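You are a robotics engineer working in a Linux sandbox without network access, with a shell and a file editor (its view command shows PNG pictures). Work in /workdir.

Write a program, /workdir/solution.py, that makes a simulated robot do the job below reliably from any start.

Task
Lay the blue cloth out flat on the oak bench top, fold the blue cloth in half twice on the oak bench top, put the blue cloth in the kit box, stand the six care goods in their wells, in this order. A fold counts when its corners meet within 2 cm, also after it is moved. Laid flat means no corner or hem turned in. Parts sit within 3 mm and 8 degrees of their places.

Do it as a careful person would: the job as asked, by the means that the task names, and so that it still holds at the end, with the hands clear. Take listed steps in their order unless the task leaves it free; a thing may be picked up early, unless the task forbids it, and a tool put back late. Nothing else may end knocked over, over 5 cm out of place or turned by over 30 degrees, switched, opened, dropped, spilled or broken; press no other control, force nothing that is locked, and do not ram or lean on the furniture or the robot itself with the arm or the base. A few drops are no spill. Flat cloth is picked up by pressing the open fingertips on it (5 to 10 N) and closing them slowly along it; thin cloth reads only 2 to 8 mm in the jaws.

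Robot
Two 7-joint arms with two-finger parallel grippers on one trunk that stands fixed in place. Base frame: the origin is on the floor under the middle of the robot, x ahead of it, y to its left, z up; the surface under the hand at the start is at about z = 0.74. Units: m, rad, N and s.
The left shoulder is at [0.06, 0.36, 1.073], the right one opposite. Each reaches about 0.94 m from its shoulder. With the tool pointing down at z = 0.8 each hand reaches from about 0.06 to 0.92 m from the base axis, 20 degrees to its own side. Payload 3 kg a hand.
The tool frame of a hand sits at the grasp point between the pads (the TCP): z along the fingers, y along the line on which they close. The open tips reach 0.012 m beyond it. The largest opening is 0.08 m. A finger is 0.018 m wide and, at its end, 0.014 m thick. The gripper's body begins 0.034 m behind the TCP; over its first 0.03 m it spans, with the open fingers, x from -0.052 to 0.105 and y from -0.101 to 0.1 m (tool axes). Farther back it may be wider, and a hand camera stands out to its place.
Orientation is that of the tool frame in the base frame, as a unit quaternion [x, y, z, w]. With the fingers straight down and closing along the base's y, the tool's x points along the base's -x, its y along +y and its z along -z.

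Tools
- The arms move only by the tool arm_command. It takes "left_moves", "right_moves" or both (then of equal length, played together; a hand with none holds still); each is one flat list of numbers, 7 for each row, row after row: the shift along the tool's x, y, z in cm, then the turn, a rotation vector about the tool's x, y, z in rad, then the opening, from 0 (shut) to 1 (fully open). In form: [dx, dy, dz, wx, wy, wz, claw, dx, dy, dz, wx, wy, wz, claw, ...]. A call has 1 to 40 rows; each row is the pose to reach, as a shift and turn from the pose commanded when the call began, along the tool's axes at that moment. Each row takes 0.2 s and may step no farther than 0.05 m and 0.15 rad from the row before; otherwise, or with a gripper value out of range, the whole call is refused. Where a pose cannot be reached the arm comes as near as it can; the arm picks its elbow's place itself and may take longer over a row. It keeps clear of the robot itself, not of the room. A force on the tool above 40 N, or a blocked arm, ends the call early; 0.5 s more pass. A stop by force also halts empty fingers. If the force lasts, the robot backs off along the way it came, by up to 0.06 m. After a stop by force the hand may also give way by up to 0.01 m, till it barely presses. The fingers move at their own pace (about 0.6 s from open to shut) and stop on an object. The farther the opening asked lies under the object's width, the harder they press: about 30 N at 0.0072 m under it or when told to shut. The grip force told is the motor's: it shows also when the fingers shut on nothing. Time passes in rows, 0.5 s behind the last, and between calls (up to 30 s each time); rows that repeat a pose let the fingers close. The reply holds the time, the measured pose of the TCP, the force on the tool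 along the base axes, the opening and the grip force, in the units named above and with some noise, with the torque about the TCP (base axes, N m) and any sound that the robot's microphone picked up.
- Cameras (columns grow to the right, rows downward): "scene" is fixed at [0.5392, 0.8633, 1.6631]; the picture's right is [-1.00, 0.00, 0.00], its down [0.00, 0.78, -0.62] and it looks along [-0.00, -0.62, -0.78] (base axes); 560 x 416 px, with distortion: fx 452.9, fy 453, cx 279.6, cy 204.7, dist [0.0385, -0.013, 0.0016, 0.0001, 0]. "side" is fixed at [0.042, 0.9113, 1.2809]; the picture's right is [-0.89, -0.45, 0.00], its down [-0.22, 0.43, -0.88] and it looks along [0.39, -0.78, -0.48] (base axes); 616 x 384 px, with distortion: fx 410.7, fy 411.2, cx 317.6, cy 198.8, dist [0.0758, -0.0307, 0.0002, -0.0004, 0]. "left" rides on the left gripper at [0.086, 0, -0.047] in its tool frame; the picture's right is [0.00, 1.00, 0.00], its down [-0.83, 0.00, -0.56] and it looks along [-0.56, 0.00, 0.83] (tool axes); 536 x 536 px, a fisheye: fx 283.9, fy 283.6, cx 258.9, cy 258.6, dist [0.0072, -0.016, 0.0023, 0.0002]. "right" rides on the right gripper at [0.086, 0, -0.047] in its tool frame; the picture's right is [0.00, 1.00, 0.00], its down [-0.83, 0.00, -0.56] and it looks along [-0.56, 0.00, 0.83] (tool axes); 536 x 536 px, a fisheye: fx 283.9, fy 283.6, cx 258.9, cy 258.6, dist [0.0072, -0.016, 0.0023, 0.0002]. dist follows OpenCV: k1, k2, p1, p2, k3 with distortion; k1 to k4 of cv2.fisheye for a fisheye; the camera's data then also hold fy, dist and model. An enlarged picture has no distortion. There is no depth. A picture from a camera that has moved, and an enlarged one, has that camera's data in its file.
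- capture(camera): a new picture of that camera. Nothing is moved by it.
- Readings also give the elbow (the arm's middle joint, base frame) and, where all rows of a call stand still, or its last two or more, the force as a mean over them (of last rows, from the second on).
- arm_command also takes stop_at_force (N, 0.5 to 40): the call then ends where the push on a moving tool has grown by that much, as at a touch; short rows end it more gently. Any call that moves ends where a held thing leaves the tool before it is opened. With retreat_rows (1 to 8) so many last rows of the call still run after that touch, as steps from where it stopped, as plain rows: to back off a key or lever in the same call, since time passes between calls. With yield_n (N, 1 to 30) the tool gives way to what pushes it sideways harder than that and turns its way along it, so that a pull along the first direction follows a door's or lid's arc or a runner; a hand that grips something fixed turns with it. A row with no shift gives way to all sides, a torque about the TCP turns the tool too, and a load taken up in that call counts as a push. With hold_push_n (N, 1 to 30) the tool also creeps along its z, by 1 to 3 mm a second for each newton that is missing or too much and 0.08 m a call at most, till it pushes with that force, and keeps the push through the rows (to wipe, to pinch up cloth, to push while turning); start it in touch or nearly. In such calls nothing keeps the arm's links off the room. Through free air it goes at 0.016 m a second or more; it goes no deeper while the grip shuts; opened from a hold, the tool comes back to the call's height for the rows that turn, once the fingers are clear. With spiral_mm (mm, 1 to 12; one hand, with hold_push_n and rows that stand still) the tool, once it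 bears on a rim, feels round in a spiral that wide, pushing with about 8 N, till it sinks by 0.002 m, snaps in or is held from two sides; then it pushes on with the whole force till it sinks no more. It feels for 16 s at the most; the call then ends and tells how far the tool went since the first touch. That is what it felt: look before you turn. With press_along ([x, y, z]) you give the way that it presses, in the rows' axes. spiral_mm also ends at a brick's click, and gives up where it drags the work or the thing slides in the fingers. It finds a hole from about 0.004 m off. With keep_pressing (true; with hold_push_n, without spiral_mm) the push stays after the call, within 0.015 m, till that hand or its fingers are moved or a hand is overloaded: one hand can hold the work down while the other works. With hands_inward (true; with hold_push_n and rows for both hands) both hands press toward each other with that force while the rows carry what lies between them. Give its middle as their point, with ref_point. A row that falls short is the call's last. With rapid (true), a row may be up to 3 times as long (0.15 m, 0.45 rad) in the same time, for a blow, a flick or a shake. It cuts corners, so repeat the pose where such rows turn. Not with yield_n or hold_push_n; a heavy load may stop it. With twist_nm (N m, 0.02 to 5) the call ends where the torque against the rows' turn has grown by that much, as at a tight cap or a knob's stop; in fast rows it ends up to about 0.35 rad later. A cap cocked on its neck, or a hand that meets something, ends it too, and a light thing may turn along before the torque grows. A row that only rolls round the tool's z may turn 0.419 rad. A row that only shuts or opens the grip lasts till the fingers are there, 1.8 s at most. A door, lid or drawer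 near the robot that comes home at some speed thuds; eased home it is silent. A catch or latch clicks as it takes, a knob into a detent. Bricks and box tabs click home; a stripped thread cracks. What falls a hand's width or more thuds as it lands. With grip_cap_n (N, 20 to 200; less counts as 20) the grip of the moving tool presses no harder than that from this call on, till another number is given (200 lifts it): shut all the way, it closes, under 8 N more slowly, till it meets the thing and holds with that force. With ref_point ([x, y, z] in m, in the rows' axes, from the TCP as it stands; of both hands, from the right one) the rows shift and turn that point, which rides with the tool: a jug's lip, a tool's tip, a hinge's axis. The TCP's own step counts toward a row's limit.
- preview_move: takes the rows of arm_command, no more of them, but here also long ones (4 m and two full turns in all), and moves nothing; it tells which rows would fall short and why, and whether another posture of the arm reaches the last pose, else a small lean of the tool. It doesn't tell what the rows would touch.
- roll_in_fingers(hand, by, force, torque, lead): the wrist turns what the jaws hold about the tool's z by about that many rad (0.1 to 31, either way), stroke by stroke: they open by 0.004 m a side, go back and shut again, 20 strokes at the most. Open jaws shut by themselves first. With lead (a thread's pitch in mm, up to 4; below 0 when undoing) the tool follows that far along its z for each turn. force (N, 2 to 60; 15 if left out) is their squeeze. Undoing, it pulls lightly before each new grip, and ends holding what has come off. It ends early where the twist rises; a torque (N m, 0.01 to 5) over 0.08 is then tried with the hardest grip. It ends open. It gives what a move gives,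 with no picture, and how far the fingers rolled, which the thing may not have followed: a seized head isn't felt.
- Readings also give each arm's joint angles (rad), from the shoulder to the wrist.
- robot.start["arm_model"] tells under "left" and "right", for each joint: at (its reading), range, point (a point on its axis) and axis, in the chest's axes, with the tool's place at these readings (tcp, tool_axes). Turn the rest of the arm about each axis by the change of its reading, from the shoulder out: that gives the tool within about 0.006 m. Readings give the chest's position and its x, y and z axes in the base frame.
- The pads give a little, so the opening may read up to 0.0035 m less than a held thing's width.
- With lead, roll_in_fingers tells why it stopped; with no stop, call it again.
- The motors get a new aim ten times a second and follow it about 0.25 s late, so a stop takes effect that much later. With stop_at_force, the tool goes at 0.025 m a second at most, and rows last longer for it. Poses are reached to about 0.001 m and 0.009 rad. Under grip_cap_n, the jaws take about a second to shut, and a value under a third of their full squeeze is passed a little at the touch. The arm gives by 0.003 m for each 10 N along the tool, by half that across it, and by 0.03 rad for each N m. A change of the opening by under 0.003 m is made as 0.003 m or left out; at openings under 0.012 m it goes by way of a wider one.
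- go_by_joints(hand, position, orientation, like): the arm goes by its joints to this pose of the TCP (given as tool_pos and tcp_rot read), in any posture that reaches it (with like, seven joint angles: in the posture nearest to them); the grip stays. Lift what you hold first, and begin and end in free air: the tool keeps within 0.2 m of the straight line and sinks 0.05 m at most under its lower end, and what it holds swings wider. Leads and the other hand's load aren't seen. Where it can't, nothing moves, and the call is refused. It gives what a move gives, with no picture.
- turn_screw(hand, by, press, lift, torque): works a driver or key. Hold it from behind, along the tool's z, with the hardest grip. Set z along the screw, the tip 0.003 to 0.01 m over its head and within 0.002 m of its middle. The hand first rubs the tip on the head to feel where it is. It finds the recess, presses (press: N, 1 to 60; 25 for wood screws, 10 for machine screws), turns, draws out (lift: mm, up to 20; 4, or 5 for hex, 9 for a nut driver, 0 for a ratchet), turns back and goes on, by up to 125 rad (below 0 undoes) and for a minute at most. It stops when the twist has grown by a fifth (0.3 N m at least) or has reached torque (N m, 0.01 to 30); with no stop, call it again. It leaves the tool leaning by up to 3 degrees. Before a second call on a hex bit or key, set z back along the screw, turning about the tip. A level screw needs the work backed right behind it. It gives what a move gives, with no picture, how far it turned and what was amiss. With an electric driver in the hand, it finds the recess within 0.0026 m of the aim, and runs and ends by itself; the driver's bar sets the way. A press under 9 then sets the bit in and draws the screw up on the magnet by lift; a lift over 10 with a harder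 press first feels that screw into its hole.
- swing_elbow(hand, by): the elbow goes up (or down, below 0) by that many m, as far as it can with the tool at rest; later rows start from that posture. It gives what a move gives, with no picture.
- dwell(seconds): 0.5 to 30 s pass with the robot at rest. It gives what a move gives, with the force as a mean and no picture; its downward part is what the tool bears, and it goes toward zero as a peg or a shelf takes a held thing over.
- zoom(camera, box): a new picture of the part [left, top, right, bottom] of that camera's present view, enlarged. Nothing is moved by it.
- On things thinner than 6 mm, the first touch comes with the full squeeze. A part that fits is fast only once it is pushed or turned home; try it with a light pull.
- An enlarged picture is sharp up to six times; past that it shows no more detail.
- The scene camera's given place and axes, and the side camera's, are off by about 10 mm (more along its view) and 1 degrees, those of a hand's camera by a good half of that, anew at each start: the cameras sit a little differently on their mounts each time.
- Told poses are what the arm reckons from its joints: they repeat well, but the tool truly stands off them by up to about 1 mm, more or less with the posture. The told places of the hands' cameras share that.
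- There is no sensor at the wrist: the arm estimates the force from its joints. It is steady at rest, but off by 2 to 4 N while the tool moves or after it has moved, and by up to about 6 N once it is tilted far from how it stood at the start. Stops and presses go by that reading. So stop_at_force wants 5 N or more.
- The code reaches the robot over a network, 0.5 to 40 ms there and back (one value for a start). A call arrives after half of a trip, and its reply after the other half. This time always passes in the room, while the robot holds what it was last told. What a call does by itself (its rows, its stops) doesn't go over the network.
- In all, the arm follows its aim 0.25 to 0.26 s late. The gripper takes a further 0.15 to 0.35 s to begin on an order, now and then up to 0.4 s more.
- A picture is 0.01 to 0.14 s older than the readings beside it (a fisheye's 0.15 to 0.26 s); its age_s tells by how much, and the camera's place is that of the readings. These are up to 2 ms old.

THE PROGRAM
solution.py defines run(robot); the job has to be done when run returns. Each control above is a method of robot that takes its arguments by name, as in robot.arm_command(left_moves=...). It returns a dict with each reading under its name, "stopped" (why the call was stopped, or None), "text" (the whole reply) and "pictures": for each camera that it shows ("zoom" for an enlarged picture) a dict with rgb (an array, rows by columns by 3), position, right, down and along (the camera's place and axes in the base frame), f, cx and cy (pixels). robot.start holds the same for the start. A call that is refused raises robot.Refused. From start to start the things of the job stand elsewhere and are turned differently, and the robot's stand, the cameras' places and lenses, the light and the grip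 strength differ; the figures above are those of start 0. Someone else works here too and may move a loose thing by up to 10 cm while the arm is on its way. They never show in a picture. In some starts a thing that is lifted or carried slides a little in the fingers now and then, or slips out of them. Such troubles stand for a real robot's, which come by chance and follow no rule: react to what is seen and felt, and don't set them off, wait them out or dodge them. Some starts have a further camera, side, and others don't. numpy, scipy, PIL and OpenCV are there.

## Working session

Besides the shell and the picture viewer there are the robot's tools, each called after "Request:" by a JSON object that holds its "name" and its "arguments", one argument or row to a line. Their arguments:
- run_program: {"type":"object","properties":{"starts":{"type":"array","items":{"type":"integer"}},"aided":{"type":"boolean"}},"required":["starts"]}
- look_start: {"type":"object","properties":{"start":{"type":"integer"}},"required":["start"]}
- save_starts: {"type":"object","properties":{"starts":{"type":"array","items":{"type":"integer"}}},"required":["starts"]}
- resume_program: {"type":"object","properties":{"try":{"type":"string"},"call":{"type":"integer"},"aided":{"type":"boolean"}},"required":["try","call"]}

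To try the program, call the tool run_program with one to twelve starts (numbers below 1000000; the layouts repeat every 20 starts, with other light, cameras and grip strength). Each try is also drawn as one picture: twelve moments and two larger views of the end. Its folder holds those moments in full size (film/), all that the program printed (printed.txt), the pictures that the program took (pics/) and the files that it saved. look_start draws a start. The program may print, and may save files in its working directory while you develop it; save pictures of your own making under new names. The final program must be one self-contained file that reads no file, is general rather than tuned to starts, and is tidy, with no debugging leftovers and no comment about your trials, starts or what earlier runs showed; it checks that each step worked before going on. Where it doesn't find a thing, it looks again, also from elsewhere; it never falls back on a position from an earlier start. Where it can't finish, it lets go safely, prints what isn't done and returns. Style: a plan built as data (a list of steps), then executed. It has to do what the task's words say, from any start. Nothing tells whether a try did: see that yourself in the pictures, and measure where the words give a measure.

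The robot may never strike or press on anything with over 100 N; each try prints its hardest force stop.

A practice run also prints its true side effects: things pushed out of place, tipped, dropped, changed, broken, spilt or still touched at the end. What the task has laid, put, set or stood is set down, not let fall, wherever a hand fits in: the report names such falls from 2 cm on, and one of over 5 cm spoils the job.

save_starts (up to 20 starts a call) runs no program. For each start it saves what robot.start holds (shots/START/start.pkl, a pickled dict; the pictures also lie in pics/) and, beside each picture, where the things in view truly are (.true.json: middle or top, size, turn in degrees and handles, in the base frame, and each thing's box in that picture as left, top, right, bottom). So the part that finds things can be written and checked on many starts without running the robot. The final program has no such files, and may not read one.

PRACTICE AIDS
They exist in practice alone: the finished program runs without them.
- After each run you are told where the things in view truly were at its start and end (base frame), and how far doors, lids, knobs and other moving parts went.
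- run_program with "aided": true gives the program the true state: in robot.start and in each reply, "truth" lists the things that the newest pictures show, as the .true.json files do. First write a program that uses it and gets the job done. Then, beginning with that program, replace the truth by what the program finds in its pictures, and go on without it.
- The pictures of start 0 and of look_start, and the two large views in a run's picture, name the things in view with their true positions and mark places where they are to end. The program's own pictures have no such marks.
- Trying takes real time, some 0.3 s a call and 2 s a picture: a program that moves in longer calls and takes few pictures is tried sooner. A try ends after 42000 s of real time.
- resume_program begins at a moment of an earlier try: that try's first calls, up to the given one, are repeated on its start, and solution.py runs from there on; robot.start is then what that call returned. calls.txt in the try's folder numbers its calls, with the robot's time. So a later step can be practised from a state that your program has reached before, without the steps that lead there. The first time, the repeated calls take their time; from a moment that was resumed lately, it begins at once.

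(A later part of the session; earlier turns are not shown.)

```bash
cd /workdir && cat src/g_cloth.py
```

```text
# ---------------------------------------------------------------- handling the cloth

# heights of the fingertips over the bench: short of the cloth, just clear of one layer, bearing on it
HOVER, SKIM, PRESS = 0.006, 0.0032, 0.001
PINCH_GAP = 0.044
DRAG_GAP = 0.07
SWINGS = (0, -0.4, 0.4, -0.8, 0.8)
STILL = np.zeros(2)

# where a hand comes down: the heading of the ridge that it would pinch up, its opening, and how far it then slides
Spot = namedtuple("Spot", "xy ridge gap sweep", defaults=(PINCH_GAP, STILL))


class Cloth:
    """Looks at the cloth, pinches it and lets it go."""

    def __init__(self, arms, room):
        self.arms, self.room = arms, room
        self.shape = None
        self.shunned = []           # hands and places at which a pinch has just failed

    def outline_in(self, view, grain=0.001):
        room = self.room
        low, high = room.edges[[0, 2]] + 0.003, room.edges[[1, 3]] - 0.003
        plan = view.plan(low, high, BENCH_Z + 0.002, grain)
        blue = ((warmth(plan) < -0.02) & (plan[..., 1] > plan[..., 0])).astype(np.uint8)
        box = room.bay + turned([(-0.11, -0.11), (-0.11, 0.11), (0.22, 0.11), (0.22, -0.11)], room.box_heading())
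        in_box = cv2.fillConvexPoly(np.zeros_like(blue), np.int32((box - low)[:, ::-1] / grain), 1)
        blue &= (in_box == 0) | (plan[..., 1] > 1.28 * plan[..., 0] + 3)
        found = outlines(cv2.morphologyEx(blue, cv2.MORPH_OPEN, np.ones((3, 3))), low, grain)
        outline, area = max(found, key=lambda f: f[1], default=(None, 0.0))
        return Shape(outline) if area > 0.004 else None

    def aside(self, hand):
        """Where a hand waits while the other one works on the cloth."""
        return Pose(0.58, self.room.work[1] + 0.44 * SIDE[hand], 0.96, -SIDE[hand] * np.pi / 2)

    def see(self, around=None):
        """Finds the cloth's outline from above; looks from elsewhere if it is not under the camera."""
        work = self.room.work
        if around is None:
            around = work if self.shape else work + [0, 0.15]
        for shift in ((0, 0), (0, 0.25), (0, -0.25), (0.15, 0.1), (-0.1, 0.1)):
            above = {h: view_pose(h, around - [0, 0.02 * SIDE[h]], -SIDE[h] * np.pi / 2, 0.38, 0.45) for h in HANDS}
            hand, other = sorted(HANDS, key=lambda h: norm(camera_place(above[h])[:2] - around) + 0.015 * SIDE[h])
            self.shape = self.outline_in(self.arms.look_from(hand, {other: self.aside(other), hand: above[hand]}))
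            if self.shape and norm(self.shape.middle - around) < 0.13:
                return self.shape
            around = self.shape.middle if self.shape else work + shift
        raise Trouble("the cloth is not to be seen")

    def curls(self):
        """The corners of the flat cloth, each with how far it sticks out when seen at a slant from across the cloth."""
        flat, found = self.shape, []
        self.arms.travel({h: camera_at(flat.centre + [0, 0.36 * SIDE[h]], -SIDE[h] * np.pi / 2, 0.2, 0.45) for h in HANDS},
                         within=0.06, rest=1)
        for hand in HANDS:
            slanted = self.outline_in(self.arms.look(hand))
            if not slanted or slanted.share < 0.8:
                raise Trouble("the cloth is not to be seen from the side")
            far = sorted(flat.frame, key=lambda corner: corner[1] * SIDE[hand])[:2]
            found += [(-slanted.tip_at(corner).short, corner) for corner in far]
        return found

    def pinch_poses(self, hand, spot, swings=(0,)):
        """Poses for a spot that are in reach and clear of everything, the plainest first, with their cost."""
        middle, options = middle_yaw(hand, spot.xy), []
        if any(h == hand and norm(spot.xy - place) < 0.01 for h, place in self.shunned):
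            return []
        cramped = 4 * max(0.42 - norm(spot.xy - SHOULDER[hand][:2]), 0.0)
        for flip, swing, pitch in product((0, np.pi), swings, (0, -0.15, 0.15, -0.3, 0.3, 0.45)):
            pose = over_bench(pitched(spot.xy, 0, wrap(spot.ridge + flip + swing, middle), pitch, spot.gap), HOVER)
            if all(in_reach(hand, p) and self.room.clearance(p) > 0.004 for p in {pose, shifted(pose, spot.sweep)}):
                flipped = 2 * max(-posture(hand, pose)[5], 0.0)
                options.append((cramped + flipped + 0.5 * abs(swing) + abs(pitch) + 0.03 * abs(pose.yaw - middle), pose))
        return sorted(options)

    def pinch_one(self, hand, spot, swings):
        options = self.pinch_poses(hand, spot, swings)
        if not options:
            raise Trouble(f"the {hand} hand cannot reach the cloth")
        return {hand: options[0][1]}

    def pinch_pair(self, spots, swings=(0,), turn=0.0):
        """The cost of poses for both hands that leave room between the arms, and the poses (None if there are none)."""
        options = [[(cost, pose, arm_balls(hand, pose)) for cost, pose in self.pinch_poses(hand, spot, swings)
                    if abs(pose.yaw + turn - middle_yaw(hand, self.room.work + [0, 0.12 * SIDE[hand]])) < 2.3]
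                   for hand, spot in zip(HANDS, spots)]
        for left, right in sorted(product(*options), key=lambda pair: pair[0][0] + pair[1][0]):
            if room_between(left[2], right[2]) > 0.032:
                return left[0] + right[0], dict(left=left[1], right=right[1])
        return np.inf, None

    def come_down(self, poses, level=PRESS):
        """Brings the fingertips down to this level, two hands from outside; an idle hand steps aside."""
        if not poses:
            raise Trouble("the hands cannot both reach the cloth")
        arms = self.arms
        self.shunned += [(h, xy_of(p)) for h, p in poses.items()]
        ways = {h: arms.route(h, self.aside(h)) for h in HANDS}
        for hand, pose in poses.items():
            outside, above = (within_reach(hand, shifted(pose, by, 0.09)) for by in (apart(poses, hand), (0, 0)))
            ways[hand] = arms.route(hand, outside._replace(z=CLEAR_Z)) + [above, over_bench(pose, 0.018)]
        arms.go(ways)
        self.settle(poses, np.linspace(level + 0.006, level, 5))

    def settle(self, poses, levels):
        """Lowers the fingertips level by level: a press that begins in free air, or fast, would bounce."""
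        self.arms.move({h: [over_bench(p, level) for level in levels] for h, p in poses.items()})

    def rub(self, slides, gap, rows, force, lead=2, rest=2):
        """Presses on the cloth while each hand slides that far and its fingers go to this gap."""
        poses = {h: self.arms.pose(h) for h in slides}
        ways = {h: [shifted(p, slides[h] * k)._replace(gap=p.gap + (gap - p.gap) * k) for k in np.linspace(0, 1, rows)]
                for h, p in poses.items()}
        if self.arms.move(ways, lead=lead, rest=rest, hold_push_n=force):
            self.arms.set_gap(slides, gap, rest=rest)

    def pinch(self, poses, drifts=None):
        """Presses the open fingertips on the cloth and shuts them slowly, drifting so that no hem is strained."""
        self.come_down(poses)
        self.rub(drifts or dict.fromkeys(poses, STILL), 0.0, 9, 7, rest=6)
        self.lift(poses, 0.03)
        self.check_hold(poses)

    def drag(self, hand, xy, yaw, places, turn):
        """Presses with open fingers, so firmly that all plies come along, and slides them through these places."""
        self.come_down({hand: over_bench(Pose(*xy, 0, yaw, gap=DRAG_GAP), HOVER)}, PRESS + 0.002)
        pressing = self.arms.pose(hand)
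        way = [pressing._replace(x=x, y=y, yaw=pressing.yaw + turn) for x, y in places]
        self.arms.go({hand: way}, step=0.02, lead=4, rest=2, hold_push_n=10)
        self.ease_off([hand], 0.004)

    def lift(self, hands, height, **options):
        self.arms.move({h: [shifted(self.arms.pose(h), (0, 0), height)] for h in hands}, **options)

    def check_hold(self, hands):
        if min(map(self.arms.gap, hands)) < 0.0007:
            raise Trouble("the cloth is not in the fingers")
        self.shunned = []

    def press_and_slide(self, slides, gap):
        """Irons the cloth under the hands while they slide and their fingers open; then takes them off it."""
        self.settle({h: self.arms.pose(h) for h in slides}, (SKIM, 0.002, PRESS))
        self.rub(slides, gap, 6, 6)
        self.ease_off(slides, 0.0035)

    def ease_off(self, hands, height):
        """Takes the push away slowly, or the cloth would snap back."""
        self.lift(hands, height, step=height / 6)
        self.rise(hands)

    def rise(self, hands):
        poses = {h: self.arms.pose(h) for h in hands}
        self.arms.go({h: [within_reach(h, shifted(p, by, dz)) for by, dz in (((0, 0), 0.07), (apart(poses, h), 0.10))]
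                      for h, p in poses.items()}, step=0.025)
        self.shunned = []

    def carry(self, poses, stations, width=None):
        """The ways of one hand, or of two as a pair, through stations (middle, height over the bench, turn so far)."""
        ways = {hand: [] for hand in poses}
        for (middle, height, turn), (hand, pose) in product(stations, poses.items()):
            offset = xy_of(pose) - middle_of(poses)
            xy = middle + turned(offset * width / 2 / norm(offset) if width else offset, turn)
            moved = Pose(*xy, BENCH_Z + height, pose.yaw + turn, *turned(pose[4:6], turn), 0.0)
            ways[hand].append(within_reach(hand, moved))
        return ways

    def let_go(self):
        """Lowers the cloth if it hangs from a hand, opens the fingers and takes the hands away."""
        arms = self.arms
        holding = [h for h in HANDS if arms.asked_gap[h] == 0 and arms.gap(h) > 0.0007]
        if holding:
            arms.move({h: [within_reach(h, arms.pose(h)._replace(z=min(arms.pose(h).z, BENCH_Z + 0.05)))] for h in holding})
            arms.set_gap(holding, 0.04)
        arms.part_hands()
        for hand in filter(arms.has_strayed, HANDS):
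            arms.by_joints(hand, arms.pose(hand))


def over_bench(pose, level):
    """The pose at the height that leaves its fingertips this far over the bench."""
    lean = norm(np.array(pose[4:6]))
    return pose._replace(z=BENCH_Z + level + TIP * np.cos(lean) + 0.009 * np.sin(lean))


def middle_of(poses):
    return np.mean([xy_of(pose) for pose in poses.values()], axis=0)


def apart(poses, hand):
    """A step away from the other hand, if there is one: the longer, the closer they are."""
    offset = xy_of(poses[hand]) - middle_of(poses)
    return (len(poses) - 1) * np.clip(0.15 - norm(offset), 0.02, 0.09) * unit(heading(offset))


# ---------------------------------------------------------------- spreading the cloth

GIVE_UP = 3000                  # s on the robot's clock, after which the cloth is not laid out anew
FLAT = 0.006                    # how much a hem of the flat cloth may be short


class Spreader:
    """Works on the cloth until it lies flat."""

    def __init__(self, cloth):
        self.cloth, self.arms, self.room = cloth, cloth.arms, cloth.room
        self.begin()

    def begin(self):
        self.held = []              # the places at which the cloth was last let go
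        self.over = False           # whether it was turned over then, which leaves the held hem turned in
        self.ironed = []            # the directions in which it was ironed since
        self.skimmed = []           # the turned-in tips that were skimmed since
        self.largest = 0.0          # the share of its area that has shown at best
        self.stalls = 0             # how often in a row that has not grown

    def spread(self):
        self.begin()
        while self.arms.clock() < GIVE_UP:
            try:
                shape = self.cloth.see()
                if len(self.ironed) >= 2 and shape.is_flat(FLAT + 0.001 * len(self.ironed)):
                    return
                if ends := self.next_stroke(shape):
                    self.stroke(ends)
                else:
                    self.rehang(shape)
            except Trouble as trouble:
                print("while spreading the cloth:", trouble)
                self.cloth.let_go()
        raise Trouble("the cloth does not lie flat")

    def next_stroke(self, shape):
        """The two opposite tips to stroke next, or None if stroking will not help."""
        def may_yield(tip):
            return tip.short > BLUNT and all(tip.short < old.short - 0.004 or norm(tip.xy - old.xy) > 0.07
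                                             for old in self.skimmed)

        def urge(ends):
            across = ends[0].xy - ends[1].xy
            times = sum(abs(across @ way) > 0.25 for way in self.ironed)
            return (times == 0) - norm(across) - 0.008 * times

        if not shape.lies_open() or norm(shape.middle - self.room.work) > 0.085:
            return None
        diagonals = [shape.tips()[first::2] for first in (0, 1)]
        if shape.flaps():
            return next((ends for ends in diagonals if any(map(may_yield, ends))), None)
        if shape.is_nearly_square() and norm(shape.sides[0]) > CLOTH_SIDE - 0.012 and not self.over and len(self.ironed) < 4:
            return max(diagonals, key=urge)
        return None

    def stroke(self, ends):
        """Skims two opposite tips outward. If neither is turned in, it irons them and draws their diagonal straight."""
        cloth = self.cloth
        flaps = [tip for tip in ends if tip.short > BLUNT]
        tips = dict(zip(HANDS, sorted(ends, key=lambda tip: -tip.xy[1])))
        across = tips["left"].xy - tips["right"].xy
        outward = {h: SIDE[h] * across / norm(across) for h in HANDS}
        depth = {h: max(0.055, 2 * tip.short + 0.022) for h, tip in tips.items()}
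        self.skimmed += flaps
        self.ironed += [] if flaps else [outward["left"]]
        poses = cloth.pinch_pair([Spot(tips[h].xy - depth[h] * outward[h], heading(across), 0.0, (depth[h] + 0.025) * outward[h])
                                  for h in HANDS], SWINGS)[1]
        cloth.come_down(poses, SKIM)
        beyond = 0.012 if flaps else -0.014
        self.arms.move({h: [over_bench(shifted(p, (depth[h] + beyond) * outward[h]), SKIM)] for h, p in poses.items()},
                       step=0.008)
        if flaps:
            cloth.rise(poses)
        else:
            slack = np.clip(CLOTH_SIDE * np.sqrt(2) - 0.002 - norm(across), 0.002, 0.08)
            cloth.press_and_slide({h: slack / 2 * outward[h] for h in HANDS}, 0.0)

    def rehang(self, shape):
        """Hangs the cloth by two corners and lays it down; the other way up if a hanging corner stayed turned under."""
        self.stalls = 0 if shape.share > self.largest + 0.04 else self.stalls + 1
        self.largest, self.ironed, self.skimmed = max(self.largest, shape.share), [], []
        tucks = [tip.xy for tip in shape.flaps() if self.held and norm(tip.xy - self.held).min() > 0.15]
        over = bool(tucks) and not self.over
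        if over:
            avoid, dislike = tucks, 1.5
        else:
            avoid, dislike = self.held, 3.0 if self.over else 0.9 * (shape.share > 0.56)
        stuck = self.stalls >= (4 if shape.share < 0.7 else 9)
        juts = shape.points[:, 1].max() > self.room.edges[3] - 0.01
        poses = not stuck and not juts and self.best_pair(shape, avoid, dislike, deep=shape.share < 0.65 and self.stalls % 2)
        if poses:
            self.stretch_and_lay(shape, poses, over)
            self.held, self.over = [xy_of(self.arms.pose(hand)) for hand in HANDS], over
        else:
            self.begin()
            self.tow(shape, aloft=stuck)

    def best_pair(self, shape, avoid, dislike, deep):
        """The poses for the two vertices most worth holding, or None. One place to avoid costs `dislike`, two far more."""
        def merit_of(a, b):
            avoided = sum(any(norm(vertex.xy - xy) < 0.08 for xy in avoid) for vertex in (a, b))
            return pair_merit(shape, a, b) - dislike * avoided - 3 * (avoided == 2)

        pairs = [(merit_of(a, b), a, b) for a, b in permutations(shape.vertices, 2)
                 if norm(a.xy - b.xy) > 0.13 and abs(wrap(heading(a.xy - b.xy) - np.pi / 2)) < 1.62]
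        best = (max((pair[0] for pair in pairs), default=0) - 1.5 - (dislike + 0.5) * len(avoid), None)
        for merit, a, b in sorted(pairs, key=lambda pair: -pair[0]):
            if merit < best[0]:
                break
            spots = [spot_at(a, deep), spot_at(b, deep)]
            turn = wrap(np.pi / 2 - heading(spots[0].xy - spots[1].xy))
            cost, poses = self.cloth.pinch_pair(spots, SWINGS, turn)
            best = max(best, (merit - 0.8 * cost - 0.25 * abs(turn), poses), key=lambda option: option[0])
        return best[1]

    def tow(self, shape, aloft):
        """Drags the cloth to the work square; from the box's side, or if it is there already, it goes through the air."""
        cloth, work = self.cloth, self.room.work
        way = work - shape.middle
        hand = "right" if way[1] > 0.12 else "left"
        aloft = aloft or hand == "right" or norm(way) < 0.05
        ahead = shape.points[np.argmax((shape.points - shape.middle) @ way
                                       - 3 * np.abs(cross(shape.points - shape.middle, way)))]
        xy = shape.middle + (0.6 if aloft or shape.share > 0.4 else 0.1) * (ahead - shape.middle)
        poses = cloth.pinch_one(hand, Spot(xy, heading(way), 0.05), (0, -0.5, 0.5, -1.0, 1.0))
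        cloth.pinch(poses)
        if aloft:
            stations = [(xy, 0.30, 0), (work + [0.13, 0], 0.28, 0), (work - [0.11, 0], 0.03, 0)]
        else:
            stations = [(xy + way, 0.045, 0), (xy + way, 0.03, 0)]
        self.arms.go(cloth.carry(poses, stations), within=0.04)
        self.arms.set_gap([hand], 0.05)

    def stretch_and_lay(self, shape, poses, over):
        """Hangs the cloth from both hands, draws it taut and lays it down behind them, the other way up if `over`."""
        arms, cloth = self.arms, self.cloth
        across = xy_of(poses["left"]) - xy_of(poses["right"])
        turn = wrap(np.pi / 2 - heading(across))
        way = np.array([np.sign(cross(across, shape.middle - middle_of(poses))) * (-1 if over else 1), 0])
        give = {h: SIDE[h] * PINCH_GAP / 2 * abs(cross(unit(p.yaw), across)) / norm(across) for h, p in poses.items()}
        cloth.pinch(poses, {h: -give[h] * across / norm(across) * (norm(across) > 0.2) for h in HANDS})
        middle, end = middle_of(poses), self.room.work + way * (CLOTH_SIDE / 2 - 0.03)
        start = np.minimum(end - 0.33 * way + [0, 0.02], 0.80)
        arms.go(cloth.carry(poses, [(middle + (start - middle) * k ** 2, 0.10 + 0.21 * k ** 0.5, turn * k)
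                                    for k in np.linspace(0.1, 1, 5)], arms.span()), within=0.04)
        arms.move(cloth.carry(poses, [(start, 0.31, turn)], 0.35), step=0.005, stop_at_force=6)
        width = arms.span() - 0.005
        end[1] += max(0.0, width - 0.245) * 0.7
        slope = ((0, 0.29), (0.35, 0.235), (0.92, 0.035), (1, 0.03 if over else TIP + HOVER))
        arms.go(cloth.carry(poses, [(start + (end - start) * k, height, turn) for k, height in slope], width), step=0.035)
        if over:
            arms.set_gap(HANDS, PINCH_GAP)
            cloth.rise(HANDS)
        else:
            cloth.press_and_slide({h: 0.015 * way + [0, give[h]] for h in HANDS}, PINCH_GAP)


def spot_at(vertex, deep):
    """Where to pinch a vertex of the outline. A deep pinch takes one layer."""
    inset = 0.055 if deep else np.clip(0.027 / np.tan(vertex.angle / 2), 0.02, 0.035)
    return Spot(vertex.xy + inset * unit(vertex.inward), vertex.inward)


# ---------------------------------------------------------------- folding the cloth and putting it away

HALF = CLOTH_SIDE / 2
HANG = 0.17                     # a fold this high over the bench leaves both halves hanging
TAUT = 0.241                    # between the hands that hold the first fold
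OBLONG, PACK = 0.012, 0.0105    # how far the outline may be off after one fold, and after two
JUT = 0.028                     # of the oblong's end over the bench's edge
BY_FACES = 0.016                # from that edge to the hand that takes the end by its faces
INWARD = 0.003
SHORT_OF = 0.005                # the bend in front of the fingers makes up for this much
# the end's way onto the other end: share of the distance, height, and lean of the fingers towards the fold
ARC = ((0.04, 0.03, -0.75), (0.25, 0.075, -0.3), (0.5, 0.09, 0.0), (0.8, 0.07, 0.3), (0.97, 0.04, 0.42), (1.0, 0.022, 0.42))


class Folder:
    """Folds the flat cloth twice and draws it into the box."""

    def __init__(self, cloth):
        self.cloth, self.arms, self.room = cloth, cloth.arms, cloth.room
        self.closed = None          # the way that the first fold faces; later, the corner where both folds meet
        self.length = None          # of the oblong's open side

    def lower_side(self, line):
        """Which half of the flat cloth is to lie below: the one with the shorter hem, unless a curled corner would be tucked."""
        shape, curls = self.cloth.shape, self.cloth.curls()

        def risk(side):
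            a, b = (corner.xy for corner in shape.corners if side * cross(corner.xy - shape.centre, line) > 0)
            curl = max(height for height, xy in curls if side * cross(xy - shape.centre, line) > 0)
            return norm(a - b) + 3 * max(curl - 0.008, 0)

        return np.array([min((-1, 1), key=risk), 0])

    def fold_first(self):
        """Pinches the middle line near both hems, lifts until both halves hang, and lays them down, the fold leading."""
        arms, cloth, room = self.arms, self.cloth, self.room
        centre, lines = cloth.shape.middle_lines()
        line = max(lines, key=lambda line: abs(line[1]))
        line = line * np.sign(line[1]) * (1 - PINCH_GAP / norm(line))
        way = self.lower_side(line)
        centre = centre - 0.002 * way       # the half that lies below loses a little in the bend
        end = np.array([max(room.edges[0] + 0.085, 0.43), room.work[1]]) + 0.26 * np.maximum(way, 0)
        slope = [(end - before * way, height, np.pi / 2 - heading(line))
                 for before, height in ((0.26, HANG), (0.26, 0.15), (0.13, 0.105), (0.015, 0.03), (0.0, 0.021))]
        poses = cloth.pinch_pair([Spot(centre + SIDE[h] * line / 2, heading(line)) for h in HANDS])[1]
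        cloth.pinch(poses)
        width = max(norm(line), TAUT)
        arms.go(cloth.carry(poses, [(centre, HANG, 0), slope[0]], width), step=0.025, rest=2)
        cloth.check_hold(poses)
        arms.go(cloth.carry(poses, slope[1:], width), step=0.025)
        arms.set_gap(poses, 0.03)
        arms.go({h: [within_reach(h, shifted(arms.pose(h), 0.03 * way, 0.02))] for h in poses}, step=0.02)
        cloth.rise(poses)
        self.closed = way
        if not cloth.see(end - 0.07 * way).is_oblong(HALF, CLOTH_SIDE, OBLONG + self.leeway()):
            raise Trouble("the halves do not lie on each other")
        self.length = norm(np.subtract(*self.open_corners()))

    def open_corners(self):
        """The ends of the oblong's open side, the right one first."""
        corners = sorted((corner.xy for corner in self.cloth.shape.corners), key=lambda xy: xy @ self.closed)
        return sorted(corners[:2], key=lambda xy: xy[1])

    def open_side(self):
        """The right end of the oblong's open side, the direction of that side, and the one from it to the fold."""
        foot, head = self.open_corners()
        along = unit(heading(head - foot))
        return foot, along, turned(along, -self.closed[0] * np.pi / 2)

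    def lane(self):
        """The x nearest to the oblong's at which it can go to the bench's left edge and be taken there."""
        room = self.room
        others = room.bystanders[room.bystanders[:, 1] > room.work[1] - 0.15, 0]

        def cost(x):
            outside = Pose(x - 0.035 * self.closed[0], room.edges[3] + BY_FACES + 0.03, BENCH_Z, lean_y=-1.15)
            return (abs(x - self.cloth.shape.centre[0]) + 20 * max(norm(wrist_of("left", outside)) - 0.68, 0)
                    + 20 * (0.17 - np.abs(others - x).min(initial=0.17)))

        return min(np.arange(max(room.edges[0] + 0.09, 0.42), 0.75, 0.01), key=cost)

    def slide_over_edge(self):
        """Slides the oblong until its left end juts out over the bench's edge."""
        arms, cloth, room = self.arms, self.cloth, self.room
        lane = self.lane()
        for _ in range(3):
            foot, along, across = self.open_side()
            xy = foot + (self.length - 0.045) * along + HALF / 2 * across
            goal = np.array([lane, room.edges[3] + JUT - 0.045])
            yaw = wrap(heading(along), middle_yaw("left", xy), np.pi)
            cloth.drag("left", xy, yaw, [(lane, (xy[1] + 2 * goal[1]) / 3), goal], np.pi / 2 - heading(along))
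            view = arms.look_from("left", {"left": view_pose("left", goal - [0, 0.08], 0.0, 0.3, 0.45)})
            room.measure_left_edge(view)
            cloth.shape = cloth.outline_in(view)
            if not cloth.shape or len(cloth.shape.vertices) < 4:
                raise Trouble("the oblong is not at the bench's edge")
            foot, along, _ = self.open_side()
            if abs(foot[1] + self.length - room.edges[3] - JUT) < 0.007 and abs(along[0]) < 0.1:
                return
        raise Trouble("the oblong's end does not jut out as it should")

    def fold_second(self):
        """Takes both plies of the jutting end by their faces and carries them over onto the other end."""
        arms, cloth, room = self.arms, self.cloth, self.room
        foot, along, across = self.open_side()
        foot = foot + 0.038 * across
        held = (room.edges[3] + BY_FACES - foot[1]) / along[1]
        landed = self.length - held + SHORT_OF

        def pose(distance, height, lean, gap):
            xy = foot + distance * along + INWARD * (held - distance) / (held - landed) * across
            return Pose(*xy, BENCH_Z + height, heading(along) - np.pi / 2, *(lean * along), gap)

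        arms.go({"left": [pose(held + 0.03, 0.16, -0.5, FULL_GAP), pose(held + 0.035, 0.02, -1.15, FULL_GAP),
                          pose(held + 0.03, 0.002, -1.15, FULL_GAP), pose(held, 0.002, -1.15, FULL_GAP)]}, rest=1)
        arms.move({"left": [pose(held, 0.002, -1.15, gap) for gap in np.linspace(0.07, 0, 6)]}, rest=4)
        arms.go({"left": [pose(held + (landed - held) * share, height, lean, 0.0) for share, height, lean in ARC]}, step=0.022)
        cloth.check_hold(["left"])
        arms.set_gap(["left"], 0.03, rest=2)
        arms.go({"left": [pose(landed - 0.03, 0.026, 0.42, 0.03), pose(landed - 0.05, 0.054, 0.42, 0.03)]}, step=0.015)
        cloth.rise(["left"])
        self.closed = across + along
        self.check_pack(foot + HALF / 2 * along, PACK)

    def check_pack(self, around, within):
        if not self.cloth.see(around).is_pack(within + self.leeway()):
            raise Trouble("the quarters do not lie on each other")

    def leeway(self):
        """The checks ask for less once there is little time left to begin anew."""
        return np.interp(self.arms.clock(), (GIVE_UP - 900, GIVE_UP - 300), (0.0, 0.004))

    def closed_corner(self):
        """The direction of the pack's diagonal that ends where both folds meet."""
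        shape = self.cloth.shape
        return max((unit(heading(corner - shape.centre)) for corner in shape.frame), key=lambda way: way @ self.closed)

    def bring_to_box(self):
        """Slides the pack to the box's far left corner, turning it so that its closed corner faces that one."""
        room, centre = self.room, self.cloth.shape.centre
        room.look_at_box()
        goal = room.bay + turned((-0.27, 0.16), room.box_heading())
        goal = goal - [max(norm(goal - SHOULDER["left"][:2]) - 0.76, 0) * 1.25, 0]
        self.closed, before = unit(room.box_heading() - np.pi / 4), self.closed_corner()
        turn = wrap(heading(self.closed) - heading(before), -0.5)
        self.cloth.drag("left", centre, middle_yaw("left", (centre + goal) / 2) - turn / 2, [goal], turn)
        self.check_pack(goal, PACK + 0.002)

    def stow(self):
        """Pinches the pack's closed corner and draws the pack along the compartment's diagonal, over the rim into it."""
        arms, cloth, room = self.arms, self.cloth, self.room
        way, into = self.closed_corner(), unit(room.box_heading() - np.pi / 4)
        xy = cloth.shape.centre + way * (((cloth.shape.points - cloth.shape.centre) @ way).max() - 0.017)
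        stations = [(room.bay + along * into, height, wrap(heading(into) - heading(way)))
                    for along, height in ((-0.15, 0.067), (-0.03, 0.067), (0.062, 0.034), (0.081, 0.028))]

        def path(pose):
            """The hand's body is tipped at the end, to pass over the goods that stand beside the box."""
            over_rim, inside, *laying = cloth.carry({"right": pose}, stations)["right"]
            return [over_rim, inside] + [leant(p, turned(0.2 * into, -np.pi / 2)) for p in laying]

        options = [(cost - 50 * min(0.015, *map(room.goods_clearance, path(pose))), pose)
                   for cost, pose in cloth.pinch_poses("right", Spot(xy, heading(way), 0.06))]
        if not options:
            raise Trouble("the right hand cannot reach the pack")
        pose = min(options)[1]
        cloth.pinch({"right": pose})
        arms.go({"right": path(pose)}, step=0.02)
        arms.set_gap(["right"], 0.024)
        cloth.rise(["right"])
        room.look_at_box()
        self.check_stowed()

    def check_stowed(self, within=0.013):
        room = self.room
        shape = self.cloth.see(room.bay)
        if np.abs(turned(shape.points - room.bay, -room.box_heading())).max() > BAY_SIDE / 2:
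            raise Trouble("the cloth is not inside the box")
        if not shape.is_pack(within + self.leeway()):
            raise Trouble("the cloth has not stayed folded")
```

```bash
cd /workdir && cat src/a_core.py src/d_shape.py
```

```text
"""Spread a cloth, fold it twice, put it in the kit box and stand six care goods in their wells."""
from collections import Counter, namedtuple
from contextlib import suppress
from functools import partial
from itertools import chain, permutations, product

import cv2
import numpy as np
from scipy.optimize import least_squares, minimize
from scipy.spatial.transform import Rotation

HANDS = ("left", "right")
SHOULDER = {"left": np.array([0.06, 0.36, 1.073]), "right": np.array([0.06, -0.36, 1.073])}
SIDE = {"left": 1, "right": -1}
UPPER_ARM, FOREARM = 0.3266, 0.3928
ELBOW_KINKS = (0.2554, 0.2116)  # how far these two stand off the arm's line when the joints read 0
BENCH_Z = 0.74
TIP = 0.012                     # the fingertips reach this far beyond the TCP
FULL_GAP = 0.08
CLEAR_Z = 0.90                  # a TCP this high passes over everything on the bench
CAMERA_ON_TOOL = np.array([0.086, 0.0, -0.047])

# yaw: the way the hand's camera faces; lean: the way the fingers point (rad); gap: jaw opening
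Pose = namedtuple("Pose", "x y z yaw lean_x lean_y gap", defaults=(0.0, 0.0, 0.0, FULL_GAP))


class Trouble(Exception):
    """A motion or a step did not come out as planned."""


# ---------------------------------------------------------------- geometry

def unit(angle):
    return np.array([np.cos(angle), np.sin(angle)])


def heading(v):
    return float(np.arctan2(v[1], v[0]))


def norm(v):
    return np.linalg.norm(v, axis=-1)


def wrap(angle, centre=0.0, period=2 * np.pi):
    return (angle - centre + period / 2) % period - period / 2 + centre


def turned(v, angle):
    return np.asarray(v) @ np.array([unit(angle), unit(angle + np.pi / 2)])


def at_height(xy, z):
    xy = np.asarray(xy, float)
    return np.concatenate([xy, np.broadcast_to(z, xy.shape[:-1])[..., None]], -1)


def xy_of(pose):
    return np.array(pose[:2])


def shifted(pose, by, dz=0.0):
    return pose._replace(x=pose.x + by[0], y=pose.y + by[1], z=pose.z + dz)


def leant(pose, by):
    return pose._replace(lean_x=pose.lean_x + by[0], lean_y=pose.lean_y + by[1])


def rotation_of(pose):
    return (Rotation.from_rotvec([pose.lean_y, -pose.lean_x, 0])
            * Rotation.from_euler("z", pose.yaw) * Rotation.from_quat([0, 1, 0, 0]))


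def middle_yaw(hand, xy):
    """The yaw at which the last joint is in the middle of its range."""
    return heading(np.asarray(xy) - SHOULDER[hand][:2]) - SIDE[hand] * np.pi / 4


def wrist_of(hand, pose):
    """From the shoulder to the wrist, with the elbow up."""
    along = rotation_of(pose).apply([0, 0, 1])
    flange = np.array(pose[:3]) - 0.21 * along - SHOULDER[hand]
    outward = at_height(unit(heading(flange)), 0.0)
    outward -= along * (outward @ along)
    return flange - 0.088 * outward / norm(outward)


def posture(hand, pose):
    """The joint angles for a pose, with the elbow over the line from the shoulder to the hand; rough if it leans aside."""
    def angle(a, b, opposite):
        return np.arccos(np.clip((a * a + b * b - opposite ** 2) / (2 * a * b), -1, 1))

    wrist, outward = wrist_of(hand, pose), heading(xy_of(pose) - SHOULDER[hand][:2])
    shoulder = np.arctan2(wrist[:2] @ unit(outward), wrist[2]) - angle(UPPER_ARM, norm(wrist), FOREARM) - ELBOW_KINKS[0]
    elbow = np.pi - angle(UPPER_ARM, FOREARM, norm(wrist)) + sum(ELBOW_KINKS)
    return [-SIDE[hand] * outward, shoulder, 0, elbow, 0, np.pi - shoulder - elbow - unit(outward) @ pose[4:6],
            SIDE[hand] * (pose.yaw - outward)]


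def in_reach(hand, pose):
    return (0.222 < norm(wrist_of(hand, pose)) < 0.70 and abs(pose.yaw - middle_yaw(hand, pose[:2])) < 2.65
            and posture(hand, pose)[5] > -0.55)


def within_reach(hand, pose):
    """The pose, leant towards or away from the shoulder as little as it takes to reach it without a flip of the wrist."""
    outward = unit(heading(xy_of(pose) - SHOULDER[hand][:2]))
    options = (leant(pose, lean * outward) for lean in sorted(np.arange(-0.7, 0.9, 0.05), key=abs))
    return next((option for option in options
                 if 0.235 < norm(wrist_of(hand, option)) < 0.69 and posture(hand, option)[5] > -0.05), pose)


def arm_balls(hand, pose):
    """Balls that cover a hand and its forearm, as rows of x, y, z and radius."""
    on_tool = np.array([(0, y, -0.065, 0.04) for y in np.linspace(-0.07, 0.07, 5)]
                       + [(x, 0, -0.055, 0.027) for x in (-0.028, 0.05, 0.085)]
                       + [(0, 0, z, 0.055) for z in (-0.13, -0.17, -0.21, -0.25)])
    wrist = wrist_of(hand, pose)
    sag = np.sqrt(max(0.365 ** 2 - norm(wrist / 2) ** 2, 0.0))
    forearm = SHOULDER[hand] + np.linspace(wrist, 0.45 * wrist + [0, 0, sag], 8)
    return np.vstack([np.c_[rotation_of(pose).apply(on_tool[:, :3]) + pose[:3], on_tool[:, 3]],
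                      at_height(forearm, 0.098)])


def room_between(a, b):
    """The least room between two sets of balls."""
    return (norm(a[:, None, :3] - b[:, :3]) - a[:, 3:] - b[:, 3]).min()


def pitched(xy, z, yaw, pitch, gap=FULL_GAP):
    """A pose whose fingers lean about the line on which they close; above 0 away from the camera."""
    return Pose(*xy, z, yaw, *(pitch * unit(yaw)), gap)


def pitch_of(pose):
    return float(unit(pose.yaw) @ pose[4:6])


def hand_points(pose):
    """Points over the underside of a hand: fingers, body and camera."""
    fingers = [(x, side * (pose.gap / 2 + t * thick), z) for x in (-0.009, 0.009) for side in (-1, 1)
               for t in (0, 0.5, 1) for z, thick in ((TIP, 0.014), (-0.008, 0.014), (-0.022, 0.026))]
    body = list(product(np.linspace(-0.033, 0.033, 5), np.linspace(-0.103, 0.103, 14), [-0.034]))
    stalks = list(product([-0.052, 0.066, 0.085, 0.105], [-0.025, 0, 0.025], [-0.034]))
    wrist = [(*(0.06 * unit(a)), -0.12) for a in np.arange(8) * np.pi / 4]
    return rotation_of(pose).apply(fingers + body + stalks + wrist) + pose[:3]


def clearance(pose, posts, walls):
    """The least room between a hand and the walls or upright posts (rows of x, y, radius, top)."""
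    points = hand_points(pose)
    room = np.maximum(norm(points[:, None, :2] - posts[:, :2]) - posts[:, 2], points[:, 2:] - posts[:, 3])
    return min(room.min(initial=1.0), walls[0] - points[:, 0].max(), points[:, 1].min() - walls[1],
               points[:, 2].min(where=np.arange(len(points)) >= 36, initial=1.0) - BENCH_Z)


def camera_place(pose):
    return rotation_of(pose).apply(CAMERA_ON_TOOL) + pose[:3]


def camera_at(xy, yaw, height, pitch):
    """The pose that puts the hand's camera at this height over xy."""
    x, y, z = at_height(xy, BENCH_Z + height) - camera_place(pitched((0, 0), 0, yaw, pitch))
    return pitched((x, y), z, yaw, pitch)


def view_pose(hand, xy, yaw, height, lean=0.3):
    """The pose that puts the hand's camera at this height as nearly over xy as it gets, looking nearly straight down."""
    pose = camera_at(xy, yaw, height, -lean)
    outward = unit(heading(xy_of(pose) - SHOULDER[hand][:2]))
    nearby = (shifted(pose, by * outward) for by in sorted(np.arange(-0.7, 0.3, 0.01), key=abs))
    return next((near for near in nearby if 0.25 < norm(wrist_of(hand, near)) < 0.67), pose)


# ---------------------------------------------------------------- cameras

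OAK = np.array([190.0, 155.0, 110.0])


def balanced(rgb):
    """The picture, smoothed a little and scaled so that the bench top has its usual colour."""
    image = cv2.GaussianBlur(np.asarray(rgb, np.float32), (0, 0), 0.7)
    r, g, b = np.moveaxis(image, -1, 0)
    oak = (r > 50) & (r > g) & (g > 1.08 * b) & (r > 1.25 * b)
    gain = OAK / np.median(image[oak], axis=0) if oak.sum() > 500 else 1.0
    return (image * gain).astype(np.float32)


def warmth(colour):
    """About 0.26 on oak, near 0 on grey things, below 0 on blue ones."""
    return (colour[..., 0] - colour[..., 2]) / (colour[..., 0] + colour[..., 2] + 10)


def largest_blob(mask):
    _, labels, stats, _ = cv2.connectedComponentsWithStats(mask.astype(np.uint8))
    return labels == 1 + np.argmax(stats[1:, cv2.CC_STAT_AREA]) if len(stats) > 1 else labels > 0


def outlines(mask, low, grain):
    """The outer outlines of a plan's mask, as places, with their areas."""
    found = cv2.findContours(mask.astype(np.uint8), cv2.RETR_EXTERNAL, cv2.CHAIN_APPROX_NONE)[0]
    return [(c[:, 0, ::-1] * grain + low, cv2.contourArea(c) * grain ** 2) for c in found]


class View:
    """A picture of a hand's fisheye camera, with the means to go between pixels and places."""

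    def __init__(self, picture, mount=np.zeros(6)):
        self.picture = picture
        self.colour = balanced(picture["rgb"])
        self.hsv = cv2.cvtColor(self.colour, cv2.COLOR_RGB2HSV)
        self.focal = np.array([picture["f"], picture.get("fy", picture["f"])])
        self.centre = np.array([picture["cx"], picture["cy"]])
        self.lens = np.r_[picture["dist"][::-1], 1.0]
        self.remount(mount)

    def remount(self, mount):
        """Corrects the told camera place by a shift and a turn, both in the camera's axes."""
        told = np.array([self.picture[k] for k in ("right", "down", "along")], float).T
        self.origin = np.array(self.picture["position"], float) + told @ mount[:3]
        self.axes = told @ Rotation.from_rotvec(mount[3:]).as_matrix()

    def pixels(self, points):
        d = (np.asarray(points, float) - self.origin) @ self.axes
        r = np.maximum(norm(d[..., :2]), 1e-9)
        angle = np.minimum(np.arctan2(r, d[..., 2]), 1.5)
        bent = angle * np.polyval(self.lens, angle ** 2)
        return self.centre + self.focal * d[..., :2] * (bent / r)[..., None]

    def rays(self, pixels):
        d = (np.asarray(pixels, float) - self.centre) / self.focal
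        bent = np.maximum(norm(d), 1e-9)
        angle = bent
        for _ in range(5):
            angle = bent / np.polyval(self.lens, angle ** 2)
        return at_height(d * (np.sin(angle) / bent)[..., None], np.cos(angle)) @ self.axes.T

    def places(self, pixels, z):
        """Where the rays of these pixels meet the level plane at height z."""
        rays = self.rays(pixels)
        return self.origin[:2] + rays[..., :2] * (z - self.origin[2]) / np.minimum(rays[..., 2:], -1e-3)

    def sample(self, image, points):
        """The values of an image-sized array at a two-dimensional array of points."""
        uv = self.pixels(points).astype(np.float32)
        return cv2.remap(image, uv[..., 0], uv[..., 1], cv2.INTER_LINEAR)

    def plan(self, low, high, z, grain):
        """The level plane at height z seen from above: cell [i, j] lies at low + grain * (i, j)."""
        grid = np.meshgrid(*(np.arange(a, b, grain) for a, b in zip(low, high)), indexing="ij")
        return self.sample(self.colour, at_height(np.stack(grid, -1), z))


# ---------------------------------------------------------------- arms

class Arms:
    """Moves the hands through poses given in the base frame and keeps the latest readings."""

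    def __init__(self, robot):
        self.robot = robot
        self.readings = dict(robot.start)
        self.asked_gap = {h: FULL_GAP if self.gap(h) > FULL_GAP / 2 else 0.0 for h in HANDS}
        self.mount = {h: np.zeros(6) for h in HANDS}
        self.walls = (np.inf, -np.inf)          # x of the wall ahead, y of the wall on the right

    def call(self, control, **arguments):
        try:
            reply = getattr(self.robot, control)(**arguments)
        except self.robot.Refused as refusal:
            raise Trouble(f"{control} was refused: {refusal}")
        self.readings.update(reply)
        return reply

    def clock(self):
        return float(self.readings["clock"])

    def gap(self, hand):
        return float(self.readings[hand + "_opening"])

    def force(self, hand):
        return np.array(self.readings[hand + "_force"], float)

    def pose(self, hand):
        position = self.readings[hand + "_tool_pos"]
        rotation = Rotation.from_quat(self.readings[hand + "_tcp_rot"])
        along = rotation.apply([0, 0, 1])
        lean = unit(heading(along)) * np.arctan2(norm(along[:2]), -along[2])
        upright = Rotation.from_rotvec([-lean[1], lean[0], 0]) * rotation
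        yaw = wrap(heading(upright.apply([-1, 0, 0])), middle_yaw(hand, position[:2]))
        return Pose(*position, yaw, *lean, self.asked_gap[hand])

    def span(self):
        return norm(xy_of(self.pose("left")) - xy_of(self.pose("right")))

    def look(self, hand):
        return View(self.call("capture", camera=hand)["pictures"][hand], self.mount[hand])

    def rows(self, hand, poses):
        now = self.pose(hand)
        back = rotation_of(now).inv()
        return [round(float(v), 5) for p in poses
                for v in (*back.apply(np.subtract(p[:3], now[:3])) * 100,
                          *(back * rotation_of(p)).as_rotvec(), np.clip(p.gap / FULL_GAP, 0, 1))]

    def move(self, ways, step=0.045, lead=0, rest=0, **options):
        """Takes each hand through its list of poses, together. Returns why it stopped, or None."""
        last = {h: self.pose(h) for h in ways}
        paths = {h: [last[h]] * lead for h in ways}
        for i in range(max(map(len, ways.values()))):
            goal = {h: way[min(i, len(way) - 1)] for h, way in ways.items()}
            change = {h: np.subtract(goal[h], last[h]) for h in ways}
            count = int(np.ceil(max(max(norm(c[:3]) / step, norm(c[3:6]) / 0.13) for c in change.values())))
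            if count == 0 and (i == 0 or any(c[6] for c in change.values())):
                count = 1
            for h in ways:
                paths[h] += [Pose(*(last[h] + change[h] * (k + 1) / count))._replace(gap=goal[h].gap)
                             for k in range(count)]
            last = goal
        paths = {h: path + path[-1:] * rest for h, path in paths.items()}
        rows = 40 if all(np.ptp([p.yaw for p in path]) < 2.6 for path in paths.values()) else 20
        for i in range(0, max(map(len, paths.values())), rows):
            part = {h: path[i:i + rows] for h, path in paths.items()}
            reply = self.call("arm_command", **{h + "_moves": self.rows(h, part[h]) for h in ways}, **options)
            self.asked_gap.update({h: part[h][-1].gap for h in ways})
            if reply["stopped"]:
                return reply["stopped"]
        return None

    def go(self, ways, within=0.015, **options):
        """Like move, but the hands have to arrive."""
        stopped = self.move(ways, **options)
        if stopped:
            raise Trouble(f"stopped on the way: {stopped}")
        for hand, way in ways.items():
            miss = np.subtract(self.pose(hand), way[-1])
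            if norm(miss[:3]) > within or norm(miss[3:6]) > 10 * within:
                raise Trouble(f"the {hand} hand fell short")

    def route(self, hand, goal):
        """Up, off the walls, round the shoulder rather than past it, and down to the goal."""
        def inside(pose):
            return pose._replace(x=min(pose.x, self.walls[0] - 0.14), y=max(pose.y, self.walls[1] + 0.14))

        start, end = (p._replace(z=max(p.z, CLEAR_Z)) for p in (self.pose(hand), goal))
        half = Pose(*np.add(inside(start), inside(end)) / 2)._replace(gap=goal.gap)
        out = [xy_of(p) - SHOULDER[hand][:2] for p in (half, start, end)]
        detour = max(0.0, min(0.36, (norm(out[1]) + norm(out[2])) / 2) - norm(out[0]))
        return [start, inside(start), shifted(half, unit(heading(out[0])) * detour), inside(end), end, goal]

    def travel(self, goals, **options):
        self.go({h: self.route(h, goal) for h, goal in goals.items()}, **options)

    def reach(self, goal, **options):
        """Takes the right hand there. Beside the wall it turns first, by its joints: turning on the way swings the elbow out."""
        start, inside = self.route("right", goal)[:2]
        turn = goal.yaw - middle_yaw("right", goal[:2]) - inside.yaw + middle_yaw("right", inside[:2])
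        if self.has_strayed("right") or abs(turn) > 0.6 and self.walls[1] > SHOULDER["right"][1] - 0.3:
            inside = inside._replace(z=max(inside.z, CLEAR_Z + 0.04))
            self.go({"right": [start, inside]}, **options)
            self.by_joints("right", inside._replace(yaw=inside.yaw + turn))
        self.travel({"right": goal}, **options)

    def has_strayed(self, hand):
        """Whether the elbow is off to one side."""
        return abs(self.readings[hand + "_joint angles"][2]) > 0.45

    def by_joints(self, hand, pose):
        with suppress(Trouble):
            self.call("go_by_joints", hand=hand, position=[float(v) for v in pose[:3]],
                      orientation=rotation_of(pose).as_quat().tolist(), like=[float(v) for v in posture(hand, pose)])

    def look_from(self, hand, poses):
        """A picture of this hand's camera, once the hands are at about these poses, high over the bench."""
        self.travel(poses, within=0.06, rest=1)
        view = self.look(hand)
        for moved in filter(self.has_strayed, poses):
            self.by_joints(moved, self.pose(moved))
        return view

    def park_left(self):
        if norm(np.subtract(self.pose("left"), parked("left"))[:4]) > 0.05:
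            self.travel({"left": parked("left")}, within=0.06)

    def part_hands(self):
        """Moves the hands up, away from each other and away from their shoulders, as far as they will go."""
        across = unit(heading(xy_of(self.pose("left")) - xy_of(self.pose("right")))) + [0, 1]
        for hand in HANDS * 2:
            pose = self.pose(hand)
            out = xy_of(pose) - SHOULDER[hand][:2]
            away = 0.02 * SIDE[hand] * across * (self.span() < 0.5) + np.clip(0.4 - norm(out), 0, 0.06) * unit(heading(out))
            self.move({hand: [within_reach(hand, shifted(pose, away, 0.03 * (pose.z < 1.0)))]})

    def set_gap(self, hands, gap, **options):
        self.move({h: [self.pose(h)._replace(gap=gap)] for h in hands}, **options)


def parked(hand):
    return Pose(0.56, 0.38 * SIDE[hand], 1.02)


# ---------------------------------------------------------------- the cloth's outline

CLOTH_SIDE = 0.285
BLUNT = 0.0095                  # a corner that falls this short is turned in
STEP = 0.002                    # between the points of an outline

# inward: heading of the bisector; squareness: near 1 for a right angle with straight legs
Vertex = namedtuple("Vertex", "index xy inward angle squareness")
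# xy: where two hems would meet; short: how far before that the cloth ends
Tip = namedtuple("Tip", "xy outward short")


def cross(a, b):
    return a[..., 0] * b[..., 1] - a[..., 1] * b[..., 0]


class Shape:
    """The outline of the cloth from above, counter-clockwise."""

    def __init__(self, outline):
        ring = np.vstack([outline, outline[:1]])
        run = np.r_[0, np.cumsum(norm(np.diff(ring, axis=0)))]
        points = np.array([np.interp(np.arange(0, run[-1], STEP), run, column) for column in ring.T]).T
        area = cross(points, np.roll(points, -1, 0)).sum() / 2
        self.points, self.area = points[::int(np.sign(area))], abs(area)
        self.share = self.area / CLOTH_SIDE ** 2
        moments = cv2.moments(np.float32(self.points))
        self.middle = np.array([moments["m10"], moments["m01"]]) / moments["m00"]
        self.frame = frame = cv2.boxPoints(cv2.minAreaRect(np.float32(self.points * 1000))) / 1000
        self.centre = frame.mean(0)
        self.sides = sorted((frame[1] - frame[0], frame[2] - frame[1]), key=norm)
        self.missing = norm(frame[:, None] - self.points).min(1).max()      # of the worst corner of the frame
        self.vertices = self.find_vertices()
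        self.corners = [max(self.vertices, key=lambda v: v.xy @ (corner - self.centre), default=None) for corner in frame]

    def stretch(self, first, last):
        return self.points[np.arange(first, last + 1) % len(self.points)]

    def find_vertices(self, leg=14):
        ahead, behind = (np.roll(self.points, k, 0) - self.points for k in (-leg, leg))
        angle = np.arctan2(cross(ahead, behind), (ahead * behind).sum(1)) % (2 * np.pi)
        sharpest = np.min([np.roll(angle, k) for k in range(-leg, leg + 1)], axis=0)
        vertices = []
        for i in np.flatnonzero((angle == sharpest) & (angle < 2.4)):
            legs = [self.stretch(i + 2, i + 25), self.stretch(i - 25, i - 2)[::-1]]
            opening = (heading(legs[1][-1] - legs[1][0]) - heading(legs[0][-1] - legs[0][0])) % (2 * np.pi)
            squareness = np.exp(-((opening - np.pi / 2) / 0.35) ** 2 - (max(map(bulge, legs)) / 0.005) ** 2)
            vertices.append(Vertex(i, self.points[i], heading(ahead[i]) + angle[i] / 2, angle[i], squareness))
        return vertices

    def bulge_between(self, a, b):
        """How far the outline strays from the straight line between two vertices, on the nearer way round."""
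        i, j = sorted((a.index, b.index))
        return min(bulge(self.stretch(i, j)), bulge(self.stretch(j, i + len(self.points))))

    def spans(self, apart):
        """The lengths between corners that are so many apart: 1 for the hems, 2 for the diagonals."""
        places = np.array([corner.xy for corner in self.corners])
        return norm(places - np.roll(places, -apart, 0))

    def lies_open(self):
        """Whether it all but fills a rectangle of about its own size."""
        short, long = norm(np.array(self.sides))
        return (self.share > 0.68 and self.area > 0.86 * short * long and long < CLOTH_SIDE + 0.035
                and len(self.vertices) >= 4 and self.missing < 0.06)

    def is_nearly_square(self):
        return self.lies_open() and self.share > 0.86 and self.spans(1).min() > 0.17

    def tip_at(self, corner):
        """Extends the two hems near a corner of the frame until they meet."""
        outward = unit(heading(corner - self.centre))
        away = norm(self.points - corner)
        near = self.points[np.abs(away - max(0.075, 0.04 + 1.45 * away.min())) < 0.03]
        hems = [near[side * cross(near - corner, outward) > 0] for side in (1, -1)]
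        (p, u), (q, v) = ((hem.mean(0), np.linalg.svd(hem - hem.mean(0))[2][0]) for hem in hems)
        meet = p + u * cross(q - p, v) / cross(u, v)
        return Tip(meet, outward, float(((meet - self.points) @ outward).min()))

    def tips(self):
        return [self.tip_at(corner) for corner in self.frame]

    def flaps(self):
        """The tips at which a cloth that lies open is turned in."""
        return [tip for tip in self.tips() if tip.short > BLUNT] if self.lies_open() else []

    def middle_lines(self):
        """The middle of the four corners, and the two lines that join the middles of opposite hems."""
        places = np.array([corner.xy for corner in self.corners])
        middles = (places + np.roll(places, -1, 0)) / 2
        return places.mean(0), middles[:2] - middles[2:]

    def is_flat(self, slack):
        """Whether all four tips show, and no hem or diagonal is short by more than this."""
        return (self.is_nearly_square() and self.share > 0.93 and max(tip.short for tip in self.tips()) < BLUNT
                and max(corner.angle for corner in self.corners) < 2.0 and self.spans(1).min() > CLOTH_SIDE - slack
                and self.spans(2).min() > np.sqrt(2) * (CLOTH_SIDE - slack))

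    def is_oblong(self, short, long, within):
        """Whether it fills a rectangle of this size out to its corners."""
        size = norm(np.array(self.sides))
        return bool(len(self.vertices) >= 4 and np.abs(size - [short, long]).max() < within
                    and self.missing < within + 0.004 and self.area > (size[0] - within) * (size[1] - within))

    def is_pack(self, within):
        """Whether it is the square that four quarters make when they lie on each other."""
        return self.is_oblong(CLOTH_SIDE / 2, CLOTH_SIDE / 2, within) and self.missing < within + 0.0015


def bulge(points):
    chord = points[-1] - points[0]
    return np.abs(cross(points - points[0], chord)).max() / max(norm(chord), 1e-6)


def leg_towards(vertex, other):
    """The heading of that leg of a vertex which points more towards the other vertex."""
    return vertex.inward + vertex.angle / 2 * np.sign(wrap(heading(other.xy - vertex.xy) - vertex.inward))


def pair_merit(shape, a, b):
    """How likely two vertices are the ends of one hem."""
    length = norm(a.xy - b.xy)
    hem = np.exp(-(shape.bulge_between(a, b) / 0.025) ** 2 - ((length - CLOTH_SIDE + 0.005) / 0.03) ** 2)
    pointed = sum(min(2.4 - vertex.angle, 0.8) for vertex in (a, b))
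    in_line = sum(np.exp(-(wrap(leg_towards(v, w) - heading(w.xy - v.xy)) / 0.35) ** 2) for v, w in ((a, b), (b, a)))
    return a.squareness + b.squareness + 2 * hem + 0.5 * pointed + 0.4 * in_line + 2 * (1 - abs(length / CLOTH_SIDE - 1))
```

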